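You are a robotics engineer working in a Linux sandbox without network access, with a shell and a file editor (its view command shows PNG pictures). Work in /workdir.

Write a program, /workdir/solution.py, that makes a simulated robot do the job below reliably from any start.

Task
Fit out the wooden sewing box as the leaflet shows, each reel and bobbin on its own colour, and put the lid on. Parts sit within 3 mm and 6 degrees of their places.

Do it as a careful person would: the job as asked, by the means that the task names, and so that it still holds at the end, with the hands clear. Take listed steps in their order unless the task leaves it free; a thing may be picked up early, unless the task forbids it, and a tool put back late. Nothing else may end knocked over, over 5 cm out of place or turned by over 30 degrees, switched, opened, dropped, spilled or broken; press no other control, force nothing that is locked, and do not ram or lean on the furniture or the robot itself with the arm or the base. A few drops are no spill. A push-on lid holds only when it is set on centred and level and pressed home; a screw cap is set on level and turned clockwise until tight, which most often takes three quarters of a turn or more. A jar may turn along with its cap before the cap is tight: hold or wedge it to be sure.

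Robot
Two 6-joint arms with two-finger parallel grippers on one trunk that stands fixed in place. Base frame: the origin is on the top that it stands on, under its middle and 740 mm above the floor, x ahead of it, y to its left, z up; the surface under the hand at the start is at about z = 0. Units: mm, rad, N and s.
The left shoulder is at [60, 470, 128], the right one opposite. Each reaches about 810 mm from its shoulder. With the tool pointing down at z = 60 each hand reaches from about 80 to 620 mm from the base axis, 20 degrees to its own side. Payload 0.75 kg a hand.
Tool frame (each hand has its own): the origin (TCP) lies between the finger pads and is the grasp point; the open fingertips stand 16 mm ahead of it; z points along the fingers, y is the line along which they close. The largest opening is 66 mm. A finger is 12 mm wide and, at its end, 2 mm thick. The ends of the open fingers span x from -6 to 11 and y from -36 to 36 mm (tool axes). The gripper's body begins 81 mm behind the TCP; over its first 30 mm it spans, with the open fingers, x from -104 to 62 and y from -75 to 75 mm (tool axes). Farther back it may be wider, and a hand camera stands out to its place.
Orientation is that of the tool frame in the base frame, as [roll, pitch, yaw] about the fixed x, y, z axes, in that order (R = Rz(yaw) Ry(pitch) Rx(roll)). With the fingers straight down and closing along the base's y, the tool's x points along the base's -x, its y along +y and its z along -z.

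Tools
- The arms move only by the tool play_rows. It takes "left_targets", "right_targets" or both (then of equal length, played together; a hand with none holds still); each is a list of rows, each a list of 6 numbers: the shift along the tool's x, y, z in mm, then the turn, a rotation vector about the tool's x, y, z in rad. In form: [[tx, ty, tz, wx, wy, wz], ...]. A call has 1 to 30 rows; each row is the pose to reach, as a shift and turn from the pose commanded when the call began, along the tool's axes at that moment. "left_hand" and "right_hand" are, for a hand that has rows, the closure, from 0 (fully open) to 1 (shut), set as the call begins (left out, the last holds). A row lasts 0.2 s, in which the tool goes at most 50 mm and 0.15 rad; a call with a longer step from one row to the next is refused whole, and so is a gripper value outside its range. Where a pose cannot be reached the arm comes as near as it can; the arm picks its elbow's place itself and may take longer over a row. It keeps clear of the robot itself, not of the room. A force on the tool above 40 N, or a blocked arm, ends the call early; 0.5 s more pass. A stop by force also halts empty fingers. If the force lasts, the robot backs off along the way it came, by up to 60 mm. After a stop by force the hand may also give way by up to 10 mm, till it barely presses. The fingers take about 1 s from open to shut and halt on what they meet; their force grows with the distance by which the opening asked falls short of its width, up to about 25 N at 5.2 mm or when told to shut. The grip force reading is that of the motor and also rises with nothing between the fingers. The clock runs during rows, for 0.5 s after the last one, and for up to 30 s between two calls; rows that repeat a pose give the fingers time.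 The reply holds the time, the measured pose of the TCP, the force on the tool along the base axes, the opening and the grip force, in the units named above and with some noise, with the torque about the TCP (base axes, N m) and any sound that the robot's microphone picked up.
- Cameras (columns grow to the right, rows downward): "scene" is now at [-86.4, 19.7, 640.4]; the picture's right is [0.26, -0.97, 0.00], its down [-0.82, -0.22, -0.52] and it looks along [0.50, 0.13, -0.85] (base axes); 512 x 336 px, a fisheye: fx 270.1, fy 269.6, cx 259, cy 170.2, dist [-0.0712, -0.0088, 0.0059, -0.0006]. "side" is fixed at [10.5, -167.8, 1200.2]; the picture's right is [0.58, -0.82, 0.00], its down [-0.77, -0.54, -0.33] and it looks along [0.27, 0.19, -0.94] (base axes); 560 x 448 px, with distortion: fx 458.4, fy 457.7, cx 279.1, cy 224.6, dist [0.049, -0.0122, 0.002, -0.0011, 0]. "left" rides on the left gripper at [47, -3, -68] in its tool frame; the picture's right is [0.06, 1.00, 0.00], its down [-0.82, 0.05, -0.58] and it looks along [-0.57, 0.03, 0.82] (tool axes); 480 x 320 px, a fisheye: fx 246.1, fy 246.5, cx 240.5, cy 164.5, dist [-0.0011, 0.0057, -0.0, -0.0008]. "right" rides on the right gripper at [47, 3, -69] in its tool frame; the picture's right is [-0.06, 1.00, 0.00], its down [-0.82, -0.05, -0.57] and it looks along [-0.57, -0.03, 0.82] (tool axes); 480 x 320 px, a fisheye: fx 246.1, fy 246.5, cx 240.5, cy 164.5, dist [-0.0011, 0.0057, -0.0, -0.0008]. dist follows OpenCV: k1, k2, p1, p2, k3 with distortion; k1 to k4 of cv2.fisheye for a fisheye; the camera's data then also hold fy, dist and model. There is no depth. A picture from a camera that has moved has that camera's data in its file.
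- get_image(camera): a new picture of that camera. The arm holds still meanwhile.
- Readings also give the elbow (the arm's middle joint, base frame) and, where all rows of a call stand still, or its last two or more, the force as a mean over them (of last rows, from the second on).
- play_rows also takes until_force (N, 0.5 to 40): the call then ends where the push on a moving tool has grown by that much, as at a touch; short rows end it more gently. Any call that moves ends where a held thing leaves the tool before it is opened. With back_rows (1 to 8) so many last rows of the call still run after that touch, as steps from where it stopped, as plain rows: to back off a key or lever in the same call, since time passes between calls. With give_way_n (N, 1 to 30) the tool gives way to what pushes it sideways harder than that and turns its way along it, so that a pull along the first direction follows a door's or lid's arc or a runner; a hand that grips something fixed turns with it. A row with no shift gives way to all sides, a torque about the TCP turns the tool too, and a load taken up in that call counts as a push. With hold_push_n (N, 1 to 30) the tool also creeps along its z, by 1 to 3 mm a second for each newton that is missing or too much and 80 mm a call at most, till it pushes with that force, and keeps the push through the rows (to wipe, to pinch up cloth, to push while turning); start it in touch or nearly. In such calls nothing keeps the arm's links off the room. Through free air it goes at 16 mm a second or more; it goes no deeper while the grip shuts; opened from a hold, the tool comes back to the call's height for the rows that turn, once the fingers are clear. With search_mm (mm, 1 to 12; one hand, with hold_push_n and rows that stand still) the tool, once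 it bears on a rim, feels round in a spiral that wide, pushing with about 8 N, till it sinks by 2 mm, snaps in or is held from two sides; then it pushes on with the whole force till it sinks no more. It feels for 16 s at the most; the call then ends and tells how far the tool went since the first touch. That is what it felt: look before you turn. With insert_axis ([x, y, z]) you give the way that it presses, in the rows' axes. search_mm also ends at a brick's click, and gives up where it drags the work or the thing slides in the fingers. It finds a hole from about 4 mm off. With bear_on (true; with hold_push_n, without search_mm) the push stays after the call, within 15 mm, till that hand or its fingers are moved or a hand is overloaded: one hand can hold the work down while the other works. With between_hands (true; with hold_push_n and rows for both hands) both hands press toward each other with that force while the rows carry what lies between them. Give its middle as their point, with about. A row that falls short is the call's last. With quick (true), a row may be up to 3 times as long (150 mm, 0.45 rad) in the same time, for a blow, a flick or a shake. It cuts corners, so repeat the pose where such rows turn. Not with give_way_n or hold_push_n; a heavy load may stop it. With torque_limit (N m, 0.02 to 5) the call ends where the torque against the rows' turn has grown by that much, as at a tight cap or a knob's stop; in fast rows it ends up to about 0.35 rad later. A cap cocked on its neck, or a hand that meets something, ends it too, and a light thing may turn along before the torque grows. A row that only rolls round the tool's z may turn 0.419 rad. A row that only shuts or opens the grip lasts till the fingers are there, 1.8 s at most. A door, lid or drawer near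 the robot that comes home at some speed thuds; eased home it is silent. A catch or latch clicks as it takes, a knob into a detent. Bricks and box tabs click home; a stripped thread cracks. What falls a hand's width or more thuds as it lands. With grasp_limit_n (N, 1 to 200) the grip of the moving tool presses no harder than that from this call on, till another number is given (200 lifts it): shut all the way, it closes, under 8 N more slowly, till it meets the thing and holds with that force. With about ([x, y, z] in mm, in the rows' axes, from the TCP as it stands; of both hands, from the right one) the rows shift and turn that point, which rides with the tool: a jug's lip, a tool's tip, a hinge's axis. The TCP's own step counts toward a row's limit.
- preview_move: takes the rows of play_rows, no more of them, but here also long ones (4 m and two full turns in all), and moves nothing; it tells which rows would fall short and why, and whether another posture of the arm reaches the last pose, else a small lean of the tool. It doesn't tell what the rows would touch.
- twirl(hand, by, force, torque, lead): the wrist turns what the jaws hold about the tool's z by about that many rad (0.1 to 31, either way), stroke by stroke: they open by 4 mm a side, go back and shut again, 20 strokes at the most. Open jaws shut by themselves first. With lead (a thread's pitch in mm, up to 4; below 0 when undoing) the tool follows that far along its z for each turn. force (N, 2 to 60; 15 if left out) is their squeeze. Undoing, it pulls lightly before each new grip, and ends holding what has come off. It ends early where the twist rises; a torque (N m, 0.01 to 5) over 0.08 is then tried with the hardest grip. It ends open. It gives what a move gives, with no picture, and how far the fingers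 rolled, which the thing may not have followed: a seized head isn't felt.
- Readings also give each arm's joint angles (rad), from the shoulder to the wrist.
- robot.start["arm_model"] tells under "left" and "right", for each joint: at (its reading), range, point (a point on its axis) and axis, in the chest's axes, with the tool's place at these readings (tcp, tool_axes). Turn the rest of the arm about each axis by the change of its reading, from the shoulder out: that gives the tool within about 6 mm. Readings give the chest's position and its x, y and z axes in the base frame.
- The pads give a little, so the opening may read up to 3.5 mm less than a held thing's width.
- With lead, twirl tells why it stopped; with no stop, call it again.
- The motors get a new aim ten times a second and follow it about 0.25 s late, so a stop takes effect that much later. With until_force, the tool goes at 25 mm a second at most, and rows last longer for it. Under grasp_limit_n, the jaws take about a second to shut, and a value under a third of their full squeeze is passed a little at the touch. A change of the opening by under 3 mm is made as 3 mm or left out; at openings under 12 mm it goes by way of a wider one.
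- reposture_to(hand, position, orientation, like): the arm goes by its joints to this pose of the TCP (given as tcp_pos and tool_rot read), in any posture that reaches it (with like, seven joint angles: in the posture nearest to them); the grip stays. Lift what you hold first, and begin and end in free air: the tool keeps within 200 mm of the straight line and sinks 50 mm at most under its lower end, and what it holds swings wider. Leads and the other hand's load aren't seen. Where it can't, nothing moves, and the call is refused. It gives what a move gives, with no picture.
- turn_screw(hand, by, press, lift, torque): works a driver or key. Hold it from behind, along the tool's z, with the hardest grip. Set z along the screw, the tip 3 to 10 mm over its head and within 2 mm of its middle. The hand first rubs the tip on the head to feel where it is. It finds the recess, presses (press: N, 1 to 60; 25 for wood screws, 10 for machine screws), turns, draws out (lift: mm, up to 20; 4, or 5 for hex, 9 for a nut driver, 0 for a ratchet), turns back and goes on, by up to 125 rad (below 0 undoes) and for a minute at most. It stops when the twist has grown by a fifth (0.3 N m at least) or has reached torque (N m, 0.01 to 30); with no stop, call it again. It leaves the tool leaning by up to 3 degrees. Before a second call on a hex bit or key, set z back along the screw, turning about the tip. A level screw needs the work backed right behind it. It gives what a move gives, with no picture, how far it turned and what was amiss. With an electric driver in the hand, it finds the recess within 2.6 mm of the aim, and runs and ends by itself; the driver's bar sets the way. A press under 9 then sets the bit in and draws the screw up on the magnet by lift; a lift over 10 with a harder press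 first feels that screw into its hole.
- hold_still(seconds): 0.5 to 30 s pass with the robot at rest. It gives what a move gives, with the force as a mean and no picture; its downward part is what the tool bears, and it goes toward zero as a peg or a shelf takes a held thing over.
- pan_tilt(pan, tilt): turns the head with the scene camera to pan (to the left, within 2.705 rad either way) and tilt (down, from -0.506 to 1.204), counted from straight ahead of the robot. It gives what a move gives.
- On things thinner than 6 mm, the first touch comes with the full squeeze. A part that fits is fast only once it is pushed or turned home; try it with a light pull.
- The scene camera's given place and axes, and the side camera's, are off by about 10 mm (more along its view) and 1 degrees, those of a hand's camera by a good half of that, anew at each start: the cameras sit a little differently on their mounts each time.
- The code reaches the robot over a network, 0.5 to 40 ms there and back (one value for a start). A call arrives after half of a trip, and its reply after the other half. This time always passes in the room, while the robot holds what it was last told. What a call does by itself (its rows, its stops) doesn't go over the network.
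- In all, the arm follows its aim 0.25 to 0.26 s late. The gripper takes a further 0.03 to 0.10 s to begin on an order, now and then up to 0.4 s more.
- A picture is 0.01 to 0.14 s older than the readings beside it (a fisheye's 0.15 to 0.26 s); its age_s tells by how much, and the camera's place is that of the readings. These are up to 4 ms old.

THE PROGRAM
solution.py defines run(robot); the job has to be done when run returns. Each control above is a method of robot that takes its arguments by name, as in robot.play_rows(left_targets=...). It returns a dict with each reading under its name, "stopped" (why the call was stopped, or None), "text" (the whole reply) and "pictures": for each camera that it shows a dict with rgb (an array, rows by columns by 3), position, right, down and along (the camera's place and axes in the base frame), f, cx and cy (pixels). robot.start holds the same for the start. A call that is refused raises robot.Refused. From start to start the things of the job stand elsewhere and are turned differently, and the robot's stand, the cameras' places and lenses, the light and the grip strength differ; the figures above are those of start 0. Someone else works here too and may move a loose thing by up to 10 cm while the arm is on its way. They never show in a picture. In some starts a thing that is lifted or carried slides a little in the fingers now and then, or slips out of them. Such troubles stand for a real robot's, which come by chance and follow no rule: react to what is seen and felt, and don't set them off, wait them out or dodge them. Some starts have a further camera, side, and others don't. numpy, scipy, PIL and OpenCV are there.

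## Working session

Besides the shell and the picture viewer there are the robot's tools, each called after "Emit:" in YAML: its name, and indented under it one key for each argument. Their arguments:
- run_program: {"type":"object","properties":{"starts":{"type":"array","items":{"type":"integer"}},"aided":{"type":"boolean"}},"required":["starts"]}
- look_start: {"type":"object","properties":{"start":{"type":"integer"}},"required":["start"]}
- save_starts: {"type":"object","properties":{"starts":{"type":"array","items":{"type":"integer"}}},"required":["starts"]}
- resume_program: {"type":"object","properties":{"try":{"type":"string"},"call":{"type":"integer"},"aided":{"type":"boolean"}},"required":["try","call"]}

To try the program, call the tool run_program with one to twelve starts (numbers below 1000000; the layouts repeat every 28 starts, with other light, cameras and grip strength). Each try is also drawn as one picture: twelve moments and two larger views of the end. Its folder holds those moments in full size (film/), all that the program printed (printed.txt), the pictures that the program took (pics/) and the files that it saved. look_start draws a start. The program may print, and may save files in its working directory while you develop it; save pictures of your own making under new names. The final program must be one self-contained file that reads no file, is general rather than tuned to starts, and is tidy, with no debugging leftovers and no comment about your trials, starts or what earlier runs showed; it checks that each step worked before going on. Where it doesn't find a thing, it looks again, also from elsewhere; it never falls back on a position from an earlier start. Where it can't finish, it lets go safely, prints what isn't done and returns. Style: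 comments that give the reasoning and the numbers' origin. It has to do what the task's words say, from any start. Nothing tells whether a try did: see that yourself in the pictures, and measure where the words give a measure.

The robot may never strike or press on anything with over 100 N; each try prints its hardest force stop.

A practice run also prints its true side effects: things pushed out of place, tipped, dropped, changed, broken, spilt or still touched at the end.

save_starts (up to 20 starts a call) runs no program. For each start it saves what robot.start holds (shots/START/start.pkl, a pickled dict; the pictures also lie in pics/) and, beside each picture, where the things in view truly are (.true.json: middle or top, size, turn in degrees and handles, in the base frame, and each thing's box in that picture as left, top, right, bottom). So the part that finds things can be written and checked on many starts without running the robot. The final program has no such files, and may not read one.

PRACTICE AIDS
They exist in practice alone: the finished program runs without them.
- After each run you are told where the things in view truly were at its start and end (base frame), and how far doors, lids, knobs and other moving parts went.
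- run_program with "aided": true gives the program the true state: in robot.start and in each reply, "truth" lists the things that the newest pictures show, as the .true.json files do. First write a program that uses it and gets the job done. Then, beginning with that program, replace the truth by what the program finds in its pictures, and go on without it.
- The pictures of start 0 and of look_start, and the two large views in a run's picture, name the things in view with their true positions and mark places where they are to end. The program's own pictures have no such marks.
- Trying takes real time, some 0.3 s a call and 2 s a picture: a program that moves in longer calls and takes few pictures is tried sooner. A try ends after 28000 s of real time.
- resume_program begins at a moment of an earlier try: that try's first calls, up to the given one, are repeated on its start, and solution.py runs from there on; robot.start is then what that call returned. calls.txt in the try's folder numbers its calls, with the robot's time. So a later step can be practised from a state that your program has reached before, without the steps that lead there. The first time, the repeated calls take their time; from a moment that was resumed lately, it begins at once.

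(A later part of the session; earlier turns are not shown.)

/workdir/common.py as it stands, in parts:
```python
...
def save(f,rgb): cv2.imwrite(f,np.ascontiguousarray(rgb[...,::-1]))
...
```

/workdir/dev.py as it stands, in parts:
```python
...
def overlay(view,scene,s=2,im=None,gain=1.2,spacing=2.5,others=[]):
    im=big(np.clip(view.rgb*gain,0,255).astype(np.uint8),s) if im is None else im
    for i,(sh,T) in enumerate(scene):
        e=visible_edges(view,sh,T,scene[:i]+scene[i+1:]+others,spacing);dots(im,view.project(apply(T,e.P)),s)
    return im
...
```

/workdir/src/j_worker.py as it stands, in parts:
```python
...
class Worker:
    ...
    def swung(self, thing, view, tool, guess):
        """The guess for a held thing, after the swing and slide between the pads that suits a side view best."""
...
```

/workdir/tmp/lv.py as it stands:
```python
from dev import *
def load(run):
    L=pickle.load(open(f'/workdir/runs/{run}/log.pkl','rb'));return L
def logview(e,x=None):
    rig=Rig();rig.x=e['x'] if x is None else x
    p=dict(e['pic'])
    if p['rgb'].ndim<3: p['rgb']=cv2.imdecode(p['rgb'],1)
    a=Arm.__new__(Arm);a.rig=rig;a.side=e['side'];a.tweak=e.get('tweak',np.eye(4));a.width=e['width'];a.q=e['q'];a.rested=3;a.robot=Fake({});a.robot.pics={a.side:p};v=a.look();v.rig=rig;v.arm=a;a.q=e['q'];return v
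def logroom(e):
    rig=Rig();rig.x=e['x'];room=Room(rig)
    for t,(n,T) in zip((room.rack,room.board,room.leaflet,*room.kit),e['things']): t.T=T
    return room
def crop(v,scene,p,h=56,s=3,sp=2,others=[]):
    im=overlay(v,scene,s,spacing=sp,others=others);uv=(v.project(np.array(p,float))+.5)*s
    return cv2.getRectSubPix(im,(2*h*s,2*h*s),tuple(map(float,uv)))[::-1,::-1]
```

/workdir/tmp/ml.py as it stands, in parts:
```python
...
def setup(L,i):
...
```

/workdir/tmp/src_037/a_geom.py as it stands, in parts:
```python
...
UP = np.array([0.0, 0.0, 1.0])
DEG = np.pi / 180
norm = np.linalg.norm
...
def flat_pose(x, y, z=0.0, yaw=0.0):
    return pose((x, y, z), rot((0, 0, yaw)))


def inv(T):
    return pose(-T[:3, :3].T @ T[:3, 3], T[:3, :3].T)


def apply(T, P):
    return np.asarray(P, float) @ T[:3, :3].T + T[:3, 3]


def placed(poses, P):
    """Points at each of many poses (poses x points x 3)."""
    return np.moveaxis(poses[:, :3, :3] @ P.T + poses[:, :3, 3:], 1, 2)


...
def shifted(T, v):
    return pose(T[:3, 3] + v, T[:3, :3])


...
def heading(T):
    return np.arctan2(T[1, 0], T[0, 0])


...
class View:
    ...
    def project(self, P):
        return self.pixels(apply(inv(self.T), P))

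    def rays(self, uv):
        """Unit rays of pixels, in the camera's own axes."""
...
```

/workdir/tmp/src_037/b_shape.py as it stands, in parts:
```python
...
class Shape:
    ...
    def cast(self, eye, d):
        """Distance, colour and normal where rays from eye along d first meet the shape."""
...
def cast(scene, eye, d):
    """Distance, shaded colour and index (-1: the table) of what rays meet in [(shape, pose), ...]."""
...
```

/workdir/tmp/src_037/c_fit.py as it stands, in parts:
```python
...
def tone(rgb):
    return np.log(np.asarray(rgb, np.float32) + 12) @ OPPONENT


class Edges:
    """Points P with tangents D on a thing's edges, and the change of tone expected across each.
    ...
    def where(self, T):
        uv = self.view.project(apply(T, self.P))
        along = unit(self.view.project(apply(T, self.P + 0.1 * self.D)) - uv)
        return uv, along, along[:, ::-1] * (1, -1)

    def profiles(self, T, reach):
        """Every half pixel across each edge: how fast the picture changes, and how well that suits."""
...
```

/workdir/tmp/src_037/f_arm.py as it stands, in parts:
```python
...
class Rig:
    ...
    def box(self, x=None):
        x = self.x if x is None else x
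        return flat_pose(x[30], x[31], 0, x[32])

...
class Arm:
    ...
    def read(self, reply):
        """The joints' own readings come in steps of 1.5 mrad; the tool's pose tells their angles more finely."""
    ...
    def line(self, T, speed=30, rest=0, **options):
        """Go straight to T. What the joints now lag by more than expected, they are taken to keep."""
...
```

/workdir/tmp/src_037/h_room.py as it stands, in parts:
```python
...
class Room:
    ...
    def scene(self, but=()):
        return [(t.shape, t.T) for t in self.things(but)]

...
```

```bash
cd /workdir; cat > tmp/t23.py <<'EOF'
import glob,re,numpy as np
Z=[]
for f in sorted(glob.glob('runs/03[4-8]_start*/notes.txt')):
    cur=''
    for l in open(f):
        if ' == ' in l: cur=' '.join(l.split()[2:6])
        m=re.search(r' grasp \[(.*)\] (\S+)',l)
        if m:
            v=[float(x) for x in m.group(1).split()];Z.append(v)
            if abs(v[2])>3.6 or np.hypot(*v[:2])>3: print(f[5:-10],l.strip(),cur)
Z=np.array(Z);print(len(Z),np.percentile(Z[:,2],[1,10,50,90,99]))
EOF
./py tmp/t23.py; sed -n '/== long divider/,/== short divider/p' runs/038_start113/notes.txt | cut -c1-120 | grep -v " load " | head -120
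```

```text
034_start102 145 grasp [-0.2 -0.4 -3.9] 47.20 tape measure right seat
034_start96 243 grasp [-1.  -0.7 -4.4] 26.90 yellow reel left seat
034_start98 54 grasp [-0.3  0.5 -5.8] 3.00 short divider right hand
036_start111 168 grasp [-1.2 -0.6 -4. ] 46.30 pincushion right seat 5.61
036_start112 140 grasp [0.7 0.  3.9] 47.30 tape measure left seat
036_start114 82 grasp [-0.5  0.3 -6. ] 27.20 yellow reel left seat
036_start98 108 grasp [-1.7 -0.6 -5. ] 26.80 blue reel left table
036_start99 48 grasp [-0.4  0.4  4.3] 3.00 short divider right hand
037_start113 90 grasp [-1.4  0.4 -6. ] 26.80 yellow reel left seat
037_start120 101 grasp [-0.5  0.  -4.4] 27.00 red reel right seat
037_start122 81 grasp [-0.2  1.2 -5.3] 27.00 yellow reel left table
037_start96 105 grasp [-0.2 -0.2 -4.6] 26.90 yellow reel left seat
037_start96 192 grasp [-1.2  0.1 -6.4] 47.30 pincushion left table 13.53
037_start98 53 grasp [ 1.2 -0.8 -3.9] 3.00 short divider right hand
037_start98 116 grasp [ 0.8 -0.3  3.8] 26.90 blue reel right seat
038_start107 213 grasp [-0.7  0.4 -7.7] 17.90 thimble right table 16.99
038_start119 76 grasp [-1.9  0.8 -5.4] 27.30 yellow reel left seat
038_start122 75 grasp [-1.4  0.1 -3.9] 27.00 yellow reel left table
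038_start122 80 grasp [0.4 1.8 4.4] 27.00 yellow reel right seat
038_start4 72 grasp [ 0.5 -1.3 -5.2] 2.80 short divider right hand
854 [-4.788 -1.9   -0.7    0.3    2.141]
 21 == long divider right seat 4.84 [ 355.7 -195.6    8. ] 0.00
 22 large rack 40 0.73 0.47 209 0.75 [0.  0.2]
 22 large rack 40 0.73 0.38 203 0.72 [-0.   0.2]
 22 refit long divider 104 0.59 [-0.4 -0.2  0.3]
 23 refit long divider 112 0.62 [-0.3 -0.1  0.6]
 23 grasp [-0.3  0.3  0.3] 2.90
 24 stands [(90, (0.79)), (90, (0.79))]
 24 spin 0.08 [0.1]
 26 helper 0.86
 28 arrive [(719, (0.84)), (981, (0.86))]
 30 off [-5.6  0.5 62.7] [-0.  -0.1  0.1] [ 7.3 10.7  0.9]
 30 over 63.09
 32 off [-5.8  0.6 55.9] [ 0.3 -0.4 -0.2] [3.7 7.  4.8]
 34 off [-5.6  0.6 66. ] [ 0.1 -0.3 -0.2] [5.1 7.8 0.5]
 34 over 66.74
 36 off [-5.9  0.2 56.9] [ 0.5 -0.2  0.1] [4.6 8.8 4.3]
 38 off [-5.9  1.2 62.3] [ 0.1 -0.  -0.1] [0.5 1.3 2.5]
 38 over 62.40
 40 off [ 6.1  0.7 44.7] [-0.2 -5.3  0. ] [1.1 7.4 9.7]
 42 off [ 3.4  0.4 56.9] [-0.1 -1.9 -0.1] [1.7 1.2 2.9]
 42 over 61.28
 44 off [10.1 -1.4 27. ] [  0.1 -13.6   0.2] [ 4.1 11.8  8.7]
 46 off [-5.9 -1.3 61.4] [ 0.3 -0.1  0.2] [1.2 0.6 3.7]
 46 over 61.62
 48 off [-4.   0.2 45.9] [ 0.4 -4.8 -0.1] [ 1.9  5.5 10.3]
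 50 off [-5.8 -1.3 59.9] [ 0.2 -0.7  0.2] [1.  1.7 2.2]
 50 over 61.54
 52 off [-5.7 -0.3 55.8] [ 0.4 -0.5  0.1] [ 3.5  5.4 11.1]
 54 off [-6.   2.2 63.4] [ 0.1  0.2 -0. ] [1.3 0.6 2.7]
 54 over 63.94
 56 off [-6.1  0.  57. ] [ 0.1 -0.   0. ] [0.  5.9 9.9]
 58 off [-5.8  0.1 61.9] [ 0.3 -0.5  0. ] [1.4 0.9 3. ]
 58 over 63.21
 60 off [-6.1  2.8 57.8] [ 0.2  0.3 -0.5] [ 3.1  4.1 12.8]
 62 off [-5.9  0.9 60.7] [ 0.2 -0.2  0.2] [2.  0.  2.7]
 62 over 61.15
 64 off [-6.3 -1.5 58.4] [-0.   0.5  0.4] [ 2.   2.8 10.9]
 66 off [-6.3  1.5 62.1] [-0.1  0.6  0. ] [0.8 1.  3.2]
 66 over 63.38
 68 off [-6.3  0.2 59.3] [ 0.5  0.8 -0.2] [ 5.3  5.6 11.2]
 68 TROUBLE Trouble('the long divider would not go in')
 69 spin 14.10 [14.1]
 71 helper 0.90
 73 arrive [(645, (0.93)), (1004, (0.9))]
 75 off [ 2.6 -0.4 63.2] [-0.2  1.2  0.3] [0.1 1.1 3. ]
 75 over 65.97
 77 off [-5.8  0.7 58.6] [ 0.2  0.4 -0.1] [-1.2 -2.2  9.3]
 79 off [-5.8  2.1 62.7] [0.1 0.8 0.1] [1.1 1.5 2.9]
 79 over 64.52
 81 off [-6.2  0.5 59.8] [0.4 1.9 0.2] [ 0.8 -0.7 10. ]
 83 off [-5.4  0.9 64.5] [0.1 0.2 0.1] [0.  1.  2.8]
 83 over 64.97
 85 off [-6.3  1.8 60.5] [ 0.7  1.9 -0.1] [2.6 0.2 8. ]
 87 off [ 2.8 -2.2 67.3] [-0.  -0.4  0.2] [1.  0.7 2.9]
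 87 over 68.17
 89 off [ 7.9  1.8 85. ] [ 0.5 12.2 -0.3] [-1.9 -5.9 12.1]
 91 off [-5.9 -1.2 64.5] [-0.   1.1  0.3] [1.2 0.9 3.3]
 91 over 66.98
 93 off [-6.1  1.9 61.7] [ 0.9  1.7 -0. ] [ 1.9 -1.2  9.5]
 95 off [-5.6  0.8 64.9] [-0.2  0.1  0. ] [ 0.8 -0.5  3.6]
 95 over 65.29
 97 off [-3.2 -0.4 75.7] [0.5 7.7 0.3] [1.8 0.4 7.1]
 99 off [-5.8  0.2 65.2] [0.1 0.4 0.1] [0.8 0.2 2.4]
 99 over 66.02
101 off [ 0.3  0.2 74.1] [ 0.3  7.4 -0.3] [2.7 2.6 6.1]
103 off [-5.8 -1.9 65.5] [-0.1  0.7  0.1] [1.1 0.5 2.4]
103 over 67.15
105 off [-0.3 -1.3 74.8] [0.3 7.6 0. ] [2.3 3.9 4.2]
107 off [-5.4  0.5 65.5] [-0.1 -0.1 -0. ] [0.2 0.8 2.8]
107 over 65.70
109 off [ 0.   1.3 76.9] [ 0.3  8.2 -0.2] [2.3 2.3 2.3]
111 off [-5.3 -1.  65. ] [-0.1  0.8  0.3] [0.1 0.3 2.6]
111 over 66.77
113 off [-6.3 -0.3 68.7] [0.3 4.5 0.1] [0.7 1.5 4. ]
113 TROUBLE Trouble('the long divider would not go in')
114 spin inf [inf]
114 TROUBLE Trouble('there is no room for the hand as it holds the long divider')
115 spin inf [inf]
115 TROUBLE Trouble('there is no room for the hand as it holds the long divider')
116 spin 0.04 [0.]
118 == long divider right seat 4.59 [ 140. -160.    0.] 0.00
119 refit long divider 337 0.19 [ 0.8 -0.4  0.1]
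123 guesses [(328, (0.08), array([ 353.9, -194.2,   11.6])), (330, (0.08), array([ 349.6, -192.4,   12. ])), (313, (0.09
123 fallen 0.53 (array([ 160.6, -240. ,   -0. ]), (0.0037217327418299054))
123 lying 0.47
124 large rack 40 1.00 0.78 274 0.87 [-0.5 -0.9]
124 large rack 40 1.00 0.64 274 0.58 [ 8.3 29.8]
128 guesses [(324, (0.07), array([ 355.6, -193.7,   10.6])), (325, (0.07), array([ 347.1, -191.9,   12.6])), (299, (0.1)
128 fallen 0.61 (array([ 157.5, -227.6,   -0.4]), (0.0034406144685679508))
128 == long divider right seat 4.59 [ 157.5 -227.6   -0.4] 0.00
129 refit long divider 151 0.34 [-0.   0.1  0. ]
133 guesses [(317, (0.17), array([ 354.8, -194.5,   10.8])), (322, (0.15), array([ 345.6, -193.9,   10.1])), (300, (0.18
133 fallen 0.94 (array([ 178.4, -312.8,   -0.4]), (0.008990627251806776))
133 preview refused 5.14
133 == long divider right seat 5.85 [ 178.4 -312.8   -0.4] 0.01
134 refit long divider 153 0.62 [ 0.5 -0.7 -0.1]
135 refit long divider 347 0.74 [-0.5 -0.   0.3]
135 grasp [ 0.4 -1.  -0. ] 2.90
136 spin 0.06 [0.1]
138 helper 0.86
140 arrive [(729, (0.84)), (1046, (0.86))]
142 off [-5.8  0.3 64.2] [-0.2 -0.  -0.2] [ 5.9 10.   1. ]
142 over 64.30
144 off [ 9.  -0.6 50.3] [ 0.7 -3.1  0.5] [5.6 9.8 4.9]
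146 off [-5.9 -2.4 60.8] [-0.3 -0.3 -0.2] [-2.7 -3.8  0.3]
146 over 61.59
148 off [13.7  0.2 37.7] [-0.1 -9.3 -0.1] [1.9 5.1 2.9]
150 off [-1.4  0.6 62.7] [ 0.2 -0.8 -0. ] [0.9 0.3 3.5]
150 over 64.55
152 off [-1.   1.1 49. ] [ 0.1  0.3 -0.2] [0.4 6.  3.4]
154 off [-1.  -0.1 42. ] [0.3 0.5 0.1] [1.4 7.2 5.1]
154 off [-1.  -0.1 42. ] [0.3 0.5 0.1] [1.4 7.2 5.1]
156 off [-0.6  0.5 -0.4] [0. 0. 0.] [-1.7 -2.7 15.4]
156 attempts 3
157 sits long divider 1 127 0.66 0.64 0.46 0.28 0.07
157 there True
157 == short divider right hand 5.12 [ 372.4 -134.7    8. ] 0.00
```

```bash
cd /workdir; cat > tmp/t24.py <<'EOF'
exec(open('tmp/ml.py').read().split("if __name__")[0])
np.set_printoptions(suppress=True,precision=1,linewidth=200)
L=load('038_start113')['log']
ims=[]
for i in (26,28,30,34):
    job,th,views,tool,guess=setup(L,i)
    seat=job.rig.box()@th.seat
    tr=[t for t in L[i+1]['truth'] if t['name']=='long divider'];b=[t for t in L[i+1]['truth'] if 'box' in t['name']][0]
    B=flat_pose(*b['centre'][:2],0,b['yaw']*DEG)
    print(i,L[i]['held'],'guess',(inv(seat)@guess)[:3,3],'true',apply(inv(B),np.array(tr[0]['centre'],float)) if tr else None, heading(seat)/DEG,b['yaw'])
    g=job.swung(th,views[1],tool,guess);print('  swung',(inv(seat)@g)[:3,3])
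    if i in (28,):
        raw=cv2.resize(views[1].rgb if hasattr(views[1],'rgb') else cv2.imdecode(L[i+1]['pic']['rgb'],1),None,fx=2.5,fy=2.5,interpolation=cv2.INTER_CUBIC)
        im=overlay(views[1],[(th.shape,g)],2.5,spacing=3)
        ims+=[raw[::-1,::-1],im[::-1,::-1]]
from PIL import Image
Image.fromarray(np.vstack([np.clip(x,0,255).astype(np.uint8) for x in ims])).save('tmp/a.png')
EOF
./py tmp/t24.py; sed -n 1,200p src/c_fit.py
```

```text
26 long divider guess [-1.3 -0.4 67.3] true [-2.  -0.1 99. ] -91.30296805095101 -92.0
  swung [-5.3 -0.4 66.6]
28 long divider guess [ 0.5  0.3 63.1] true [ 4.   0.1 95. ] -91.37020749408157 -92.0
  swung [-5.5  0.3 63.1]
30 long divider guess [-1.4  0.1 57.5] true [ 9.   0.3 89. ] -91.38389363072005 -92.0
  swung [-5.8  0.1 55.9]
34 long divider guess [-1.   0.2 58.7] true [20.   0.7 89. ] -91.32106953370626 -92.0
  swung [-5.8  0.1 56.8]
# ----------------------------------------------------------------------------------------------
# Fitting a shape's edges to a picture
# ----------------------------------------------------------------------------------------------
# Brightness and two colour differences of log RGB. Shadows change only the first, so it counts less.
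OPPONENT = np.array([[0.2, 0.2, 0.2], [0.9, -0.9, 0.0], [0.45, 0.45, -0.9]]).T


def tone(rgb):
    return np.log(np.asarray(rgb, np.float32) + 12) @ OPPONENT


class Edges:
    """Points P with tangents D on a thing's edges, and the change of tone expected across each.

    Across those marked either_way the change may also go the other way; where none is given, any clear
    change will do. That goes for all edges of a shiny thing, which mirrors what is round it."""

    def __init__(self, view, P, D, change, either_way=False, shiny=False):
        self.view, self.P, self.D, self.change, self.shiny = view, P, D, change, shiny
        self.either_way, self.vague = np.zeros(len(P), bool) | either_way, ~change.any(1)

    def __len__(self):
        return len(self.P)

    def where(self, T):
        uv = self.view.project(apply(T, self.P))
        along = unit(self.view.project(apply(T, self.P + 0.1 * self.D)) - uv)
        return uv, along, along[:, ::-1] * (1, -1)

    def profiles(self, T, reach):
        """Every half pixel across each edge: how fast the picture changes, and how well that suits."""
        uv, along, across = self.where(T)
        s = np.arange(-reach - 1.0, reach + 1.1, 0.5)
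        line = uv[:, None] + across[:, None] * s[None, :, None]
        rgb = sum(self.view.sample(line + k * along[:, None]) for k in (-1.0, 0.0, 1.0)) / 3
        slope = rgb[:, 2:] - rgb[:, :-2]
        change = (slope / (rgb[:, 1:-1] + 12)) @ OPPONENT
        likeness = (unit(change) * unit(self.change)[:, None]).sum(2)
        likeness[self.either_way] = np.abs(likeness[self.either_way])
        # The edge lies where the plain values change fastest; the logarithm's peak is off to the dark side.
        strength = norm((slope / (rgb.mean(1, keepdims=True) + 12)) @ OPPONENT, axis=2)
        clear = np.minimum(1, norm(change, axis=2) / (0.1 * norm(self.change, axis=1) + 1e-6)[:, None])
        good = np.clip((likeness - 0.3) / 0.5, 0, 1) * clear
        good[self.vague] = np.clip(norm(change[self.vague], axis=2) / 0.04 - 0.4, 0, 1)
        if self.shiny:
            # Less the slope of its surroundings (2.5 px), a soft shadow leaves nothing.
            change = np.float32(change[..., 0])
            strength = np.abs(change - cv2.GaussianBlur(change, (0, 1), 5, sigmaY=0.01)) * 2
            good = np.clip(strength / 0.015 - 0.4, 0, 1)
        return s[1:-1], strength, good * self.view.sees(line[:, 1:-1])

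    def measure(self, T, reach):
        """For each edge the normal of the plane through the camera in which it is seen, and a weight."""
        s, strength, good = self.profiles(T, reach)
        inner = strength[:, 1:-1]
        peak = (inner >= strength[:, :-2]) & (inner > strength[:, 2:])
        score = peak * good[:, 1:-1] * np.sqrt(inner) * np.exp(-0.5 * (s[1:-1] / reach) ** 2)
        k, i, found = score.argmax(1) + 1, np.arange(len(self)), score.max(1) > 0
        a, b, c = strength[i, k - 1], strength[i, k], strength[i, k + 1]
        offset = s[k] + 0.25 * (a - c) / np.minimum(a - 2 * b + c, -1e-9) * found
        uv, along, across = self.where(T)
        uv = uv + across * offset[:, None]
        plane = unit(np.cross(self.view.rays(uv), self.view.rays(uv + along)))
        return plane @ self.view.T[:3, :3].T, found * good[i, k] ** 2

    def misfit(self, T, plane):
        """The edges' distances from their planes in pixels, and how a step of T changes them."""
        P = apply(T, self.P)
        ray = P - self.view.T[:3, 3]
        plane = plane * (self.view.f / norm(ray, axis=1))[:, None]
        return (plane * ray).sum(1), np.c_[plane, np.cross(P - T[:3, 3], plane)]

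    def suits(self, T, reach, moves):
        """How well the edges suit the picture after each of many moves of their pixels (moves x edges x 2)."""
        s, strength, good = self.profiles(T, reach)
        good = cv2.GaussianBlur((good * np.minimum(strength / 0.1, 1)).astype(np.float32), (0, 1), 2.5, sigmaY=0.01)
        k = np.round((np.einsum("mei,ei->me", moves, self.where(T)[2]) - s[0]) * 2).astype(int)
        return good[np.arange(len(self)), np.clip(k, 0, len(s) - 1)].mean(1)

    def slid(self, T, reach, turns=(0.0,)):
        """T after the slide and turn across the picture, within reach pixels, that suits the edges best."""
        uv, grid = self.where(T)[0], np.arange(-reach, reach + 0.1, 1.5, np.float32)
        slides, best = np.stack(np.meshgrid(grid, grid), -1).reshape(-1, 1, 2), (-1, None)
        for turn in turns:
            moves = slides + np.float32(turn * (uv - uv.mean(0))[:, ::-1] * (1, -1))
            score = self.suits(T, 1.5 * reach, moves)
            best = max(best, (score.max(), moves[score.argmax()]), key=lambda b: b[0])
        R = Rotation.align_vectors(self.view.rays(uv + best[1]), self.view.rays(uv))[0].as_matrix()
        return self.view.T @ pose(R=R) @ inv(self.view.T) @ T


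def visible_edges(view, shape, T, others=(), spacing=2.5, whole=False):
    """The edges of a shape at T that the view should show clearly, with the others in the way.

    With whole, all of its outline counts, whatever lies behind it."""
    eye, to_camera = view.T[:3, 3], inv(view.T) @ T
    P, D = shape.edges(apply(inv(T), eye), spacing)
    Q = apply(to_camera, P)
    uv = view.pixels(Q)
    along = view.pixels(apply(to_camera, P + 0.1 * D)) - uv
    # An edge seen nearly end on (under 0.2 of its full size) has no clear direction.
    keep = view.sees(uv, 3) & (norm(along, axis=1) > 0.02 * view.f / norm(Q, axis=1))
    P, D, Q, uv, across = P[keep], D[keep], Q[keep], uv[keep], unit(along[keep])[:, ::-1] * (1, -1)
    scene = [(shape, T), *others]
    keep = cast(scene, eye, unit(Q) @ view.T[:3, :3].T)[0] > norm(Q, axis=1) - 0.7
    P, D, uv, across = P[keep], D[keep], uv[keep], across[keep]
    sides = np.vstack([uv + k * across for k in (-1.6, -0.4, 0.4, 1.6)])
    _, colour, which = cast(scene, eye, view.rays(sides) @ view.T[:3, :3].T)
    colour, own = tone(colour).reshape(4, -1, 3), which.reshape(4, -1)[1:3] == 0
    change, outline = colour[2] - colour[1], own[0] != own[1]
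    # Another edge within 1.6 px would pull this one aside; a change under 0.1 is lost in the grain.
    crowding = norm(colour[0] - colour[1], axis=1) + norm(colour[3] - colour[2], axis=1)
    keep = own.any(0) & (norm(change, axis=1) > 0.1) & (crowding < 0.6 * norm(change, axis=1))
    if whole or shape.shiny:
        keep, change[outline] = keep | outline, 0
    keep &= view.sees(uv + 3 * across) & view.sees(uv - 3 * across)
    return Edges(view, P[keep], D[keep], change[keep], outline[keep] & shape.dull, shape.shiny)


class Fit:
    """The pose T at which a thing's edges suit the pictures best.

    edges_at(T) lists the Edges in each picture, prior is the information (6 x 6) that the first
    guess carries, and each reach is one round that seeks the edges within so many pixels.
    The result holds the pictures' own information, the number of edges and the share that was met."""

    def __init__(self, edges_at, guess, prior, reaches=(6, 3, 2), begin=None):
        self.T, self.info, self.count, self.share = guess if begin is None else begin, np.zeros((6, 6)), 0, 0.0
        for reach in reaches:
            seen = [(e, *e.measure(self.T, reach)) for e in edges_at(self.T) if len(e)]
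            if not seen:
                self.info, self.count, self.share = np.zeros((6, 6)), 0, 0.0
                return
            good = np.concatenate([w for _, _, w in seen])
            for _ in range(5):
                r, J = (np.concatenate(a) for a in zip(*(e.misfit(self.T, plane) for e, plane, _ in seen)))
                # Cauchy weights. Neighbours share their errors, so each edge counts as good to 1 px only.
                w = good / (1 + (4 * r / reach) ** 2)
                self.info = J.T * w @ J
                pull = J.T @ (w * r) + prior @ gap(self.T, guess)
                self.T = step(self.T, -np.linalg.solve(self.info + prior, pull))
            self.count, self.share = len(r), np.mean((good > 0.3) & (np.abs(r) < 1))


def information(shift, turn):
    """The information of a pose known to so many mm and rad (one number each, or one for each axis)."""
    return np.diag(1 / np.r_[np.ones(3) * shift, np.ones(3) * turn] ** 2)
```

View /workdir/tmp/a.png

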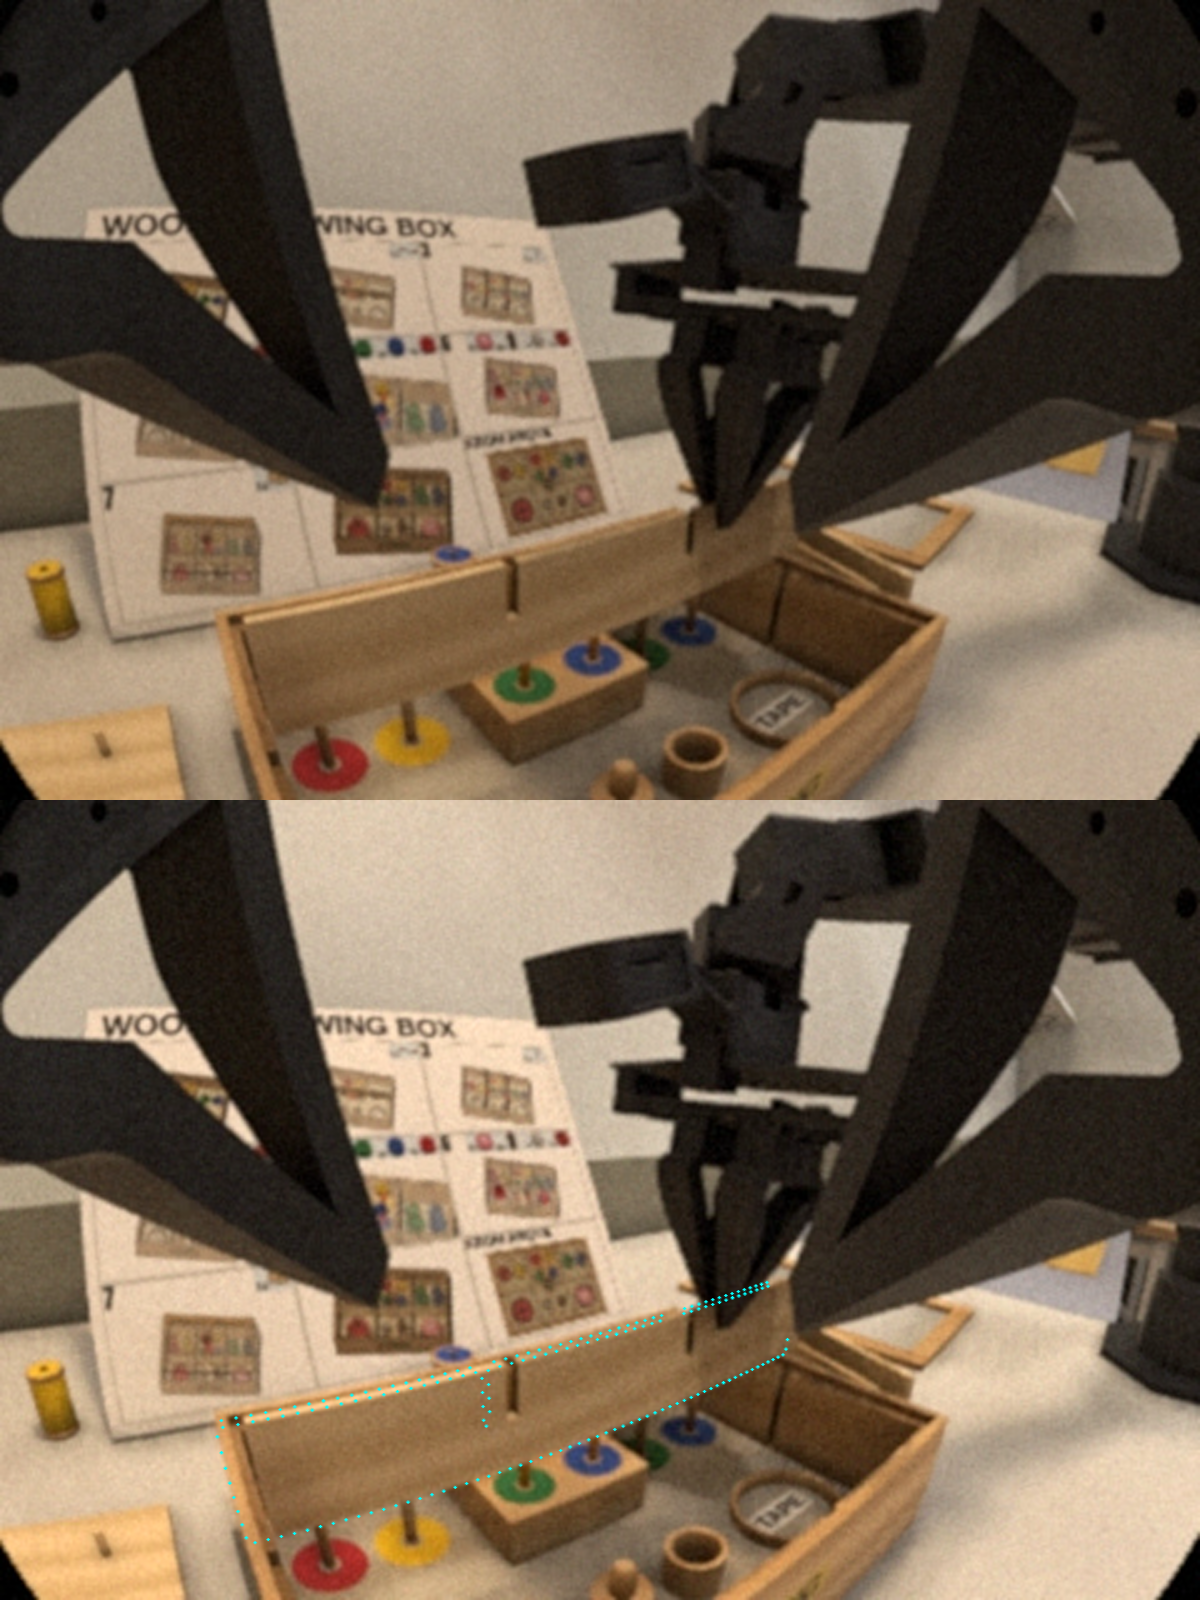

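```bash
cd /workdir; cat > tmp/t25.py <<'EOF'
# collect helper pairs with truth
exec(open('tmp/ml.py').read().split("if __name__")[0])
import glob,multiprocessing as mp
def one(r):
    L=load(r)['log'];out=[];cnt={}
    for i in range(len(L)-1):
        e,h=L[i],L[i+1]
        if not(e['held'] and 'divider' in e['held'] and not h['held'] and h['side']!=e['side'] and e['width']<10): continue
        if not h.get('truth') or norm(h['other'][0]-e['q'])>0.01: continue
        key=(e['held'],sum(e['seated']))
        b=[t for t in h['truth'] if 'box' in t['name']]
        if not b: continue
        if cnt.get(key,0)>=(12 if r=='038_start113' and key[1]==0 else 3): continue
        try: job,th,views,tool,guess=setup(L,i)
        except Exception as x: continue
        if views[1].box_fit is None: continue
        B=flat_pose(*b[0]['centre'][:2],0,b[0]['yaw']*DEG)
        if np.cos(heading(B)-heading(job.rig.box()))<0: B=B@flat_pose(0,0,0,np.pi)
        tr=[apply(job.rig.box()@inv(B),np.array(t['centre'],float)) for t in h['truth'] if t['name']==e['held']]
        if not tr: continue
        c=min(tr,key=lambda p:norm(p-apply(guess,UP*22)))
        if norm(c-apply(guess,UP*22))>40 or c[2]<70: continue
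        cnt[key]=cnt.get(key,0)+1
        out.append((r,i,c))
    return out
R=[d[5:] for d in sorted(glob.glob('runs/03[4-8]_start*'))]
with mp.Pool(2) as p: res=sum(p.map(one,R,1),[])
print(len(res));pickle.dump(res,open('tmp/pairs.pkl','wb'))
EOF
time ./py tmp/t25.py; cat src/b_shape.py | sed -n 1,171p | grep -n "def \|class "
```

```text
15:class Shape:
16:    def __init__(self):
22:    def solid(self, x, y, z, radius=0.0):
27:    def post(self, x, y, z, radius):
30:    def block(self, x, y, z, colour, shade=0.6, edges=True):
41:    def line(self, a, b):
44:    def turned(self, x, y, profile, colour, shade=0.6):
53:    def cast(self, eye, d):
104:    def ball(self):
112:    def lathes(self):
123:    def edges(self, eye, spacing):
155:def cast(scene, eye, d):multiprocessing.pool.RemoteTraceback: 
"""
Traceback (most recent call last):
  File "/workdir/tmp/t25.py", line 5, in one
    L=load(r)['log'];out=[];cnt={}
      ~~~~^^^
  File "<string>", line 3, in load
FileNotFoundError: [Errno 2] No such file or directory: '/workdir/runs/035_start96/log.pkl'
"""

The above exception was the direct cause of the following exception:

Traceback (most recent call last):
  File "/workdir/tmp/t25.py", line 27, in <module>
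    with mp.Pool(2) as p: res=sum(p.map(one,R,1),[])
                                  ~~~~~^^^^^^^^^
FileNotFoundError: [Errno 2] No such file or directory: '/workdir/runs/035_start96/log.pkl'

real	0m31.331s
user	0m58.536s
sys	0m2.036s
```

```bash
cd /workdir; sed -i "s#glob.glob('runs/03\[4-8\]_start\*'))\]#glob.glob('runs/03[4-8]_start*')) if os.path.exists(d+'/log.pkl')]#; s/^import glob,/import os,glob,/" tmp/t25.py; time ./py tmp/t25.py; sed -n 120,171p src/b_shape.py
```

```text
435
                self.groups.append((x, y, G, (z.min() + z.max()) / 2, reach))
        return self.groups

    def edges(self, eye, spacing):
        """Points and tangents of all sharp edges, and of the outlines of turned parts from eye."""
        if spacing not in self.fixed:
            P, D = [np.zeros((0, 3))], [np.zeros((0, 3))]
            for line in np.array(self.lines, float):
                a, b = line[:3], line[3:]
                n = int(norm(b - a) / (1.5 * spacing))
                P.append(a + np.outer((np.arange(n) + 0.5) / max(n, 1), b - a))
                D.append(np.tile(unit(b - a), (n, 1)))
            for x, y, r, z in self.rims:
                n = max(8, int(2 * np.pi * r / spacing))
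                c, s = np.cos(np.arange(n) * 2 * np.pi / n), np.sin(np.arange(n) * 2 * np.pi / n)
                P.append(np.c_[x + r * c, y + r * s, np.full(n, z)])
                D.append(np.c_[-s, c, np.zeros(n)])
            self.fixed[spacing] = np.vstack(P), np.vstack(D)
        P, D = [[a] for a in self.fixed[spacing]]
        for x, y, r0, z0, r1, z1, *_ in self.segments:
            if z1 == z0:
                continue
            away, toward = np.hypot(eye[0] - x, eye[1] - y), np.arctan2(eye[1] - y, eye[0] - x)
            cos = (r0 + (r1 - r0) / (z1 - z0) * (eye[2] - z0)) / max(away, 1e-6)
            if abs(cos) >= 1:
                continue
            n = max(1, int(np.hypot(r1 - r0, z1 - z0) / spacing))
            for angle in (toward + np.arccos(cos), toward - np.arccos(cos)):
                c, s = np.cos(angle), np.sin(angle)
                a, b = np.array([x + r0 * c, y + r0 * s, z0]), np.array([x + r1 * c, y + r1 * s, z1])
                P.append(a + np.outer((np.arange(n) + 0.5) / n, b - a))
                D.append(np.tile(unit(b - a), (n, 1)))
        return np.vstack(P), np.vstack(D)


def cast(scene, eye, d):
    """Distance, shaded colour and index (-1: the table) of what rays meet in [(shape, pose), ...]."""
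    best = np.where(d[:, 2] < -1e-3, -eye[2] / np.minimum(d[:, 2], -1e-3), 1e4)
    colour, which = np.tile(np.array(TABLE, float), (len(d), 1)), np.full(len(d), -1)
    for i, (shape, T) in enumerate(scene):
        middle, radius = shape.ball()
        to_middle = apply(T, middle) - eye
        near = np.flatnonzero(to_middle @ to_middle - (d @ to_middle) ** 2 < radius ** 2)
        if len(near):
            t, look, normal = shape.cast(apply(inv(T), eye), d[near] @ T[:3, :3])
            hit = t < best[near]
            facing_up = np.clip(normal[hit] @ T[2, :3], 0, 1)[:, None]
            colour[near[hit]] = look[hit, :3] * (look[hit, 3:] + (1 - look[hit, 3:]) * facing_up)
            best[near[hit]], which[near[hit]] = t[hit], i
    return best, colour, which


real	0m29.486s
user	0m55.465s
sys	0m1.577s
```

```bash
cd /workdir; cat > tmp/t26.py <<'EOF'
exec(open('tmp/ml.py').read().split("if __name__")[0])
import multiprocessing as mp,inspect,sys
np.set_printoptions(suppress=True,precision=1,linewidth=200)
SRC=open('src/c_fit.py').read().split('def visible_edges')[1].split('class Fit')[0]
def make(rep):
    s='def ve'+SRC
    for a,b in rep:
        assert a in s;s=s.replace(a,b)
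    g=dict(globals());exec(s,g);return g['ve']
OLD="        keep, change[outline] = keep | outline, 0\n"
VE={'old':make([]),
 'all':make([(OLD,"        faint = whole & own.all(0) & ~keep & (norm(change,axis=1)>0.01)\n        keep, change[outline|faint] = keep | outline|faint, 0\n")])}
def along(job,th,view,guess,ve,notch,mask,pen):
    others=job.room.scene([th])+view.others
    e=VE[ve](view,th.shape,guess,others,1.5,True);a=np.abs(e.D[:,0])<0.5
    e=Edges(view,e.P[a],e.D[a],e.change[a])
    if len(e)<=(20 if notch==1 else 5): return guess,len(e)
    xs=15*np.linspace(-1,1,81);poses=np.array([shifted(guess,guess[:3,0]*x) for x in xs])
    px=view.project(placed(poses,e.P));moves=px-e.where(guess)[0]
    s,strength,good=e.profiles(guess,70)
    g=(good*np.minimum(strength/0.1,1)).astype(np.float32)
    if mask:
        uv,_,across=e.where(guess);ss=s[::2];line=uv[:,None]+across[:,None]*ss[None,:,None]
        col=tone(cast(others,view.T[:3,3],view.rays(line.reshape(-1,2))@view.T[:3,:3].T)[1]).reshape(len(e),len(ss),3)
        ed=np.zeros((len(e),len(ss)),np.float32);ed[:,1:-1]=norm(col[:,2:]-col[:,:-2],axis=2)>0.1
        ed=cv2.dilate(ed,np.ones((1,3)));ed=np.repeat(ed,2,1)[:,:len(s)]
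        g=g*(1-mask*ed*e.vague[:,None])
    g=cv2.GaussianBlur(g.astype(np.float32),(0,1),2.5,sigmaY=0.01)
    k=np.round((np.einsum('mei,ei->me',moves,e.where(guess)[2])-s[0])*2).astype(int)
    w=np.where(np.abs(e.P[:,0])<th.shape.half_length-5,notch,1)
    sc=(g[np.arange(len(e)),np.clip(k,0,len(s)-1)]*w).sum(1)/w.sum()-pen*np.abs(xs)
    return poses[sc.argmax()],len(e)
V=[('old',1,0,.006),('all',1,0,.006),('all',2,0,.006),('old',2,0,.006),('all',1,.7,.006),('all',2,.7,.006),('all',2,0,.012),('all',2,.7,.012)]
def run(a):
    r,items=a;L=load(r)['log'];out=[]
    for i,c in items:
        job,th,views,tool,guess=setup(L,i)
        g=job.swung(th,views[1],tool,guess)
        err=lambda T:(apply(T,UP*22)-c)@T[:3,0]
        base=shifted(g,-g[:3,0]*err(g));row=[]
        for d in (0,-5,5):
            for v in V:
                T,n=along(job,th,views[1],shifted(base,base[:3,0]*d),*v);row.append(err(T))
        out.append((r,i,th.name,err(guess),err(g),np.array(row).reshape(3,-1)))
    return out
P=pickle.load(open('tmp/pairs.pkl','rb'));by={}
for r,i,c in P: by.setdefault(r,[]).append((i,c))
with mp.Pool(2) as p: res=sum(p.map(run,list(by.items()),1),[])
pickle.dump(res,open('tmp/along.pkl','wb'))
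for name in ('long divider','short divider'):
    for sel,lab in ((lambda x:not(x[0]=='038_start113' and name[0]=='l'),'others'),(lambda x:x[0]=='038_start113' and name[0]=='l','113')):
        a=[x for x in res if x[2]==name and sel(x)]
        if not a: continue
        E=np.abs(np.array([x[5] for x in a]));print(name,lab,len(a),'guess>2.5:',sum(abs(x[3])>2.5 for x in a),'swung>2.5:',sum(abs(x[4])>2.5 for x in a))
        for k,v in enumerate(V): print('  ',v,(E[:,:,k]>2.5).sum(0),'median %.2f'%np.median(E[:,:,k]))
EOF
time ./py tmp/t26.py
```

```text
long divider others 141 guess>2.5: 5 swung>2.5: 4
   ('old', 1, 0, 0.006) [5 5 5] median 0.38
   ('all', 1, 0, 0.006) [4 5 4] median 0.38
   ('all', 2, 0, 0.006) [1 1 2] median 0.38
   ('old', 2, 0, 0.006) [1 1 2] median 0.38
   ('all', 1, 0.7, 0.006) [2 2 2] median 0.38
   ('all', 2, 0.7, 0.006) [2 0 4] median 0.38
   ('all', 2, 0, 0.012) [1 2 2] median 0.38
   ('all', 2, 0.7, 0.012) [2 1 7] median 0.38
long divider 113 12 guess>2.5: 10 swung>2.5: 11
   ('old', 1, 0, 0.006) [1 2 2] median 0.50
   ('all', 1, 0, 0.006) [1 2 1] median 0.44
   ('all', 2, 0, 0.006) [0 0 0] median 0.37
   ('old', 2, 0, 0.006) [0 0 0] median 0.37
   ('all', 1, 0.7, 0.006) [0 1 0] median 0.37
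   ('all', 2, 0.7, 0.006) [0 0 0] median 0.37
   ('all', 2, 0, 0.012) [0 0 0] median 0.31
   ('all', 2, 0.7, 0.012) [0 0 1] median 0.37
short divider others 282 guess>2.5: 21 swung>2.5: 11
   ('old', 1, 0, 0.006) [ 0 26 27] median 0.37
   ('all', 1, 0, 0.006) [ 0 26 27] median 0.37
   ('all', 2, 0, 0.006) [ 8 22 23] median 0.37
   ('old', 2, 0, 0.006) [ 8 22 23] median 0.37
   ('all', 1, 0.7, 0.006) [ 0 26 26] median 0.37
   ('all', 2, 0.7, 0.006) [ 7 22 24] median 0.37
   ('all', 2, 0, 0.012) [ 4 26 25] median 0.37
   ('all', 2, 0.7, 0.012) [ 4 26 25] median 0.37
real	2m15.001s
user	4m13.817s
sys	0m6.749s
```

```bash
cd /workdir; cat > tmp/t27.py <<'EOF'
from dev import *
np.set_printoptions(suppress=True,precision=1,linewidth=200)
res=pickle.load(open('tmp/along.pkl','rb'))
for x in res:
    if x[0]=='038_start113' and x[2][0]=='l': continue
    if abs(x[4])>2.5 or np.abs(x[5][0,[0,3]]).max()>2.5: print(x[0],x[1],x[2],'guess %.1f swung %.1f'%x[3:5],x[5][:,0],x[5][:,3],x[5][:,5])
EOF
./py tmp/t27.py
```

```text
034_start103 45 short divider guess 2.0 swung 12.1 [-0. -5.  5.] [-0. -5.  5.] [-0. -5.  5.]
034_start107 43 short divider guess 3.9 swung 4.4 [ 0. -5.  5.] [ 0.  -0.5  0.1] [ 0.  -0.5  0.1]
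034_start108 54 short divider guess 0.6 swung 1.0 [-0. -5.  5.] [-4.5 -5.  -5.1] [-3.4 -5.  -5.1]
034_start96 46 short divider guess 0.8 swung 1.9 [ 0. -5.  5.] [  6.  -15.5   6.1] [ -7.1 -15.5   5. ]
034_start98 51 short divider guess -0.7 swung 0.9 [ 0. -5.  5.] [-12.7 -17.   -8.9] [-12.7 -17.   -8.9]
034_start99 46 short divider guess 1.7 swung 3.0 [ 0. -5.  5.] [ 0.  -9.5  5. ] [ 0.  -9.5  5. ]
036_start107 44 short divider guess 3.4 swung 3.7 [ 0. -5.  5.] [1.9 2.1 2.4] [1.9 2.1 2.4]
036_start4 29 long divider guess -0.5 swung -7.2 [-7.5 -2.7 -2.9] [-2.6 -1.6 -2.9] [-2.6 -2.  -2.9]
036_start4 45 short divider guess 1.0 swung 2.8 [ 0. -5.  5.] [ 0. -5.  5.] [ 0. -5.  5.]
036_start96 44 short divider guess 0.3 swung 2.8 [ 0. -5.  5.] [ 0. -5.  5.] [ 0. -5.  5.]
037_start113 32 long divider guess -1.0 swung -2.4 [-2.6 -2.4 -2.9] [-1.1 -0.9 -2.5] [-2.6 -2.4 -2.5]
037_start113 52 short divider guess 1.2 swung 2.5 [ 0. -5.  5.] [ 0. -5.  5.] [ 0. -5.  5.]
037_start120 59 short divider guess -1.7 swung -2.1 [-0. -5.  5.] [ -9.7 -15.1   5. ] [ 1.5 -8.4  5. ]
037_start4 28 long divider guess -0.3 swung -6.6 [-6.7 -1.2 -6.6] [-1.1 -0.5 -1.4] [-1.1 -0.5 -1.7]
037_start4 48 short divider guess -0.9 swung 2.7 [-0. -5.  5.] [-0. -5.  5.] [-0. -5.  5.]
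037_start96 64 short divider guess 1.2 swung 2.9 [ 0. -5.  5.] [-12.  -12.1   5. ] [ -6.  -10.6   5. ]
037_start98 50 short divider guess -1.2 swung -0.6 [ 0. -5.  5.] [-15.  -16.2  -8.1] [-15.  -15.9  -8.1]
038_start107 45 short divider guess 3.1 swung 3.7 [ 0. -5.  5.] [ 0. -5.  5.] [ 0. -5.  5.]
038_start113 160 short divider guess 1.0 swung 2.5 [ 0.  -6.9  5. ] [-7.9 -2.7  5. ] [-7.9 -2.7  5. ]
038_start115 34 long divider guess 0.2 swung -7.9 [-7.9 -7.6 -0.3] [-0.8 -7.6  1.2] [-0.  -1.6  2.7]
038_start4 29 long divider guess -0.0 swung -6.8 [-6.8 -2.  -2.1] [-1.9 -1.6 -2.1] [-1.9 -1.6 -1.8]
038_start98 45 short divider guess -0.9 swung 0.3 [ 0. -5.  5.] [-13.5 -17.4 -10. ] [-13.5 -17.4 -10. ]
```

```bash
cd /workdir; cat > tmp/t28.py <<'EOF'
exec(open('tmp/ml.py').read().split("if __name__")[0])
from PIL import Image
ims=[]
for r,i in (('034_start103',45),('038_start107',45),('038_start98',45),('038_start4',29),('038_start115',34),('037_start96',64)):
    L=load(r)['log'];job,th,views,tool,guess=setup(L,i)
    g=job.swung(th,views[1],tool,guess)
    im=overlay(views[1],[(th.shape,g)],1.6,spacing=4)
    ims.append(np.clip(im[::-1,::-1],0,255).astype(np.uint8))
Image.fromarray(np.vstack([np.hstack(ims[k:k+2]) for k in (0,2,4)])).save('tmp/a.png')
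EOF
./py tmp/t28.py
```

```text
(no output)
```

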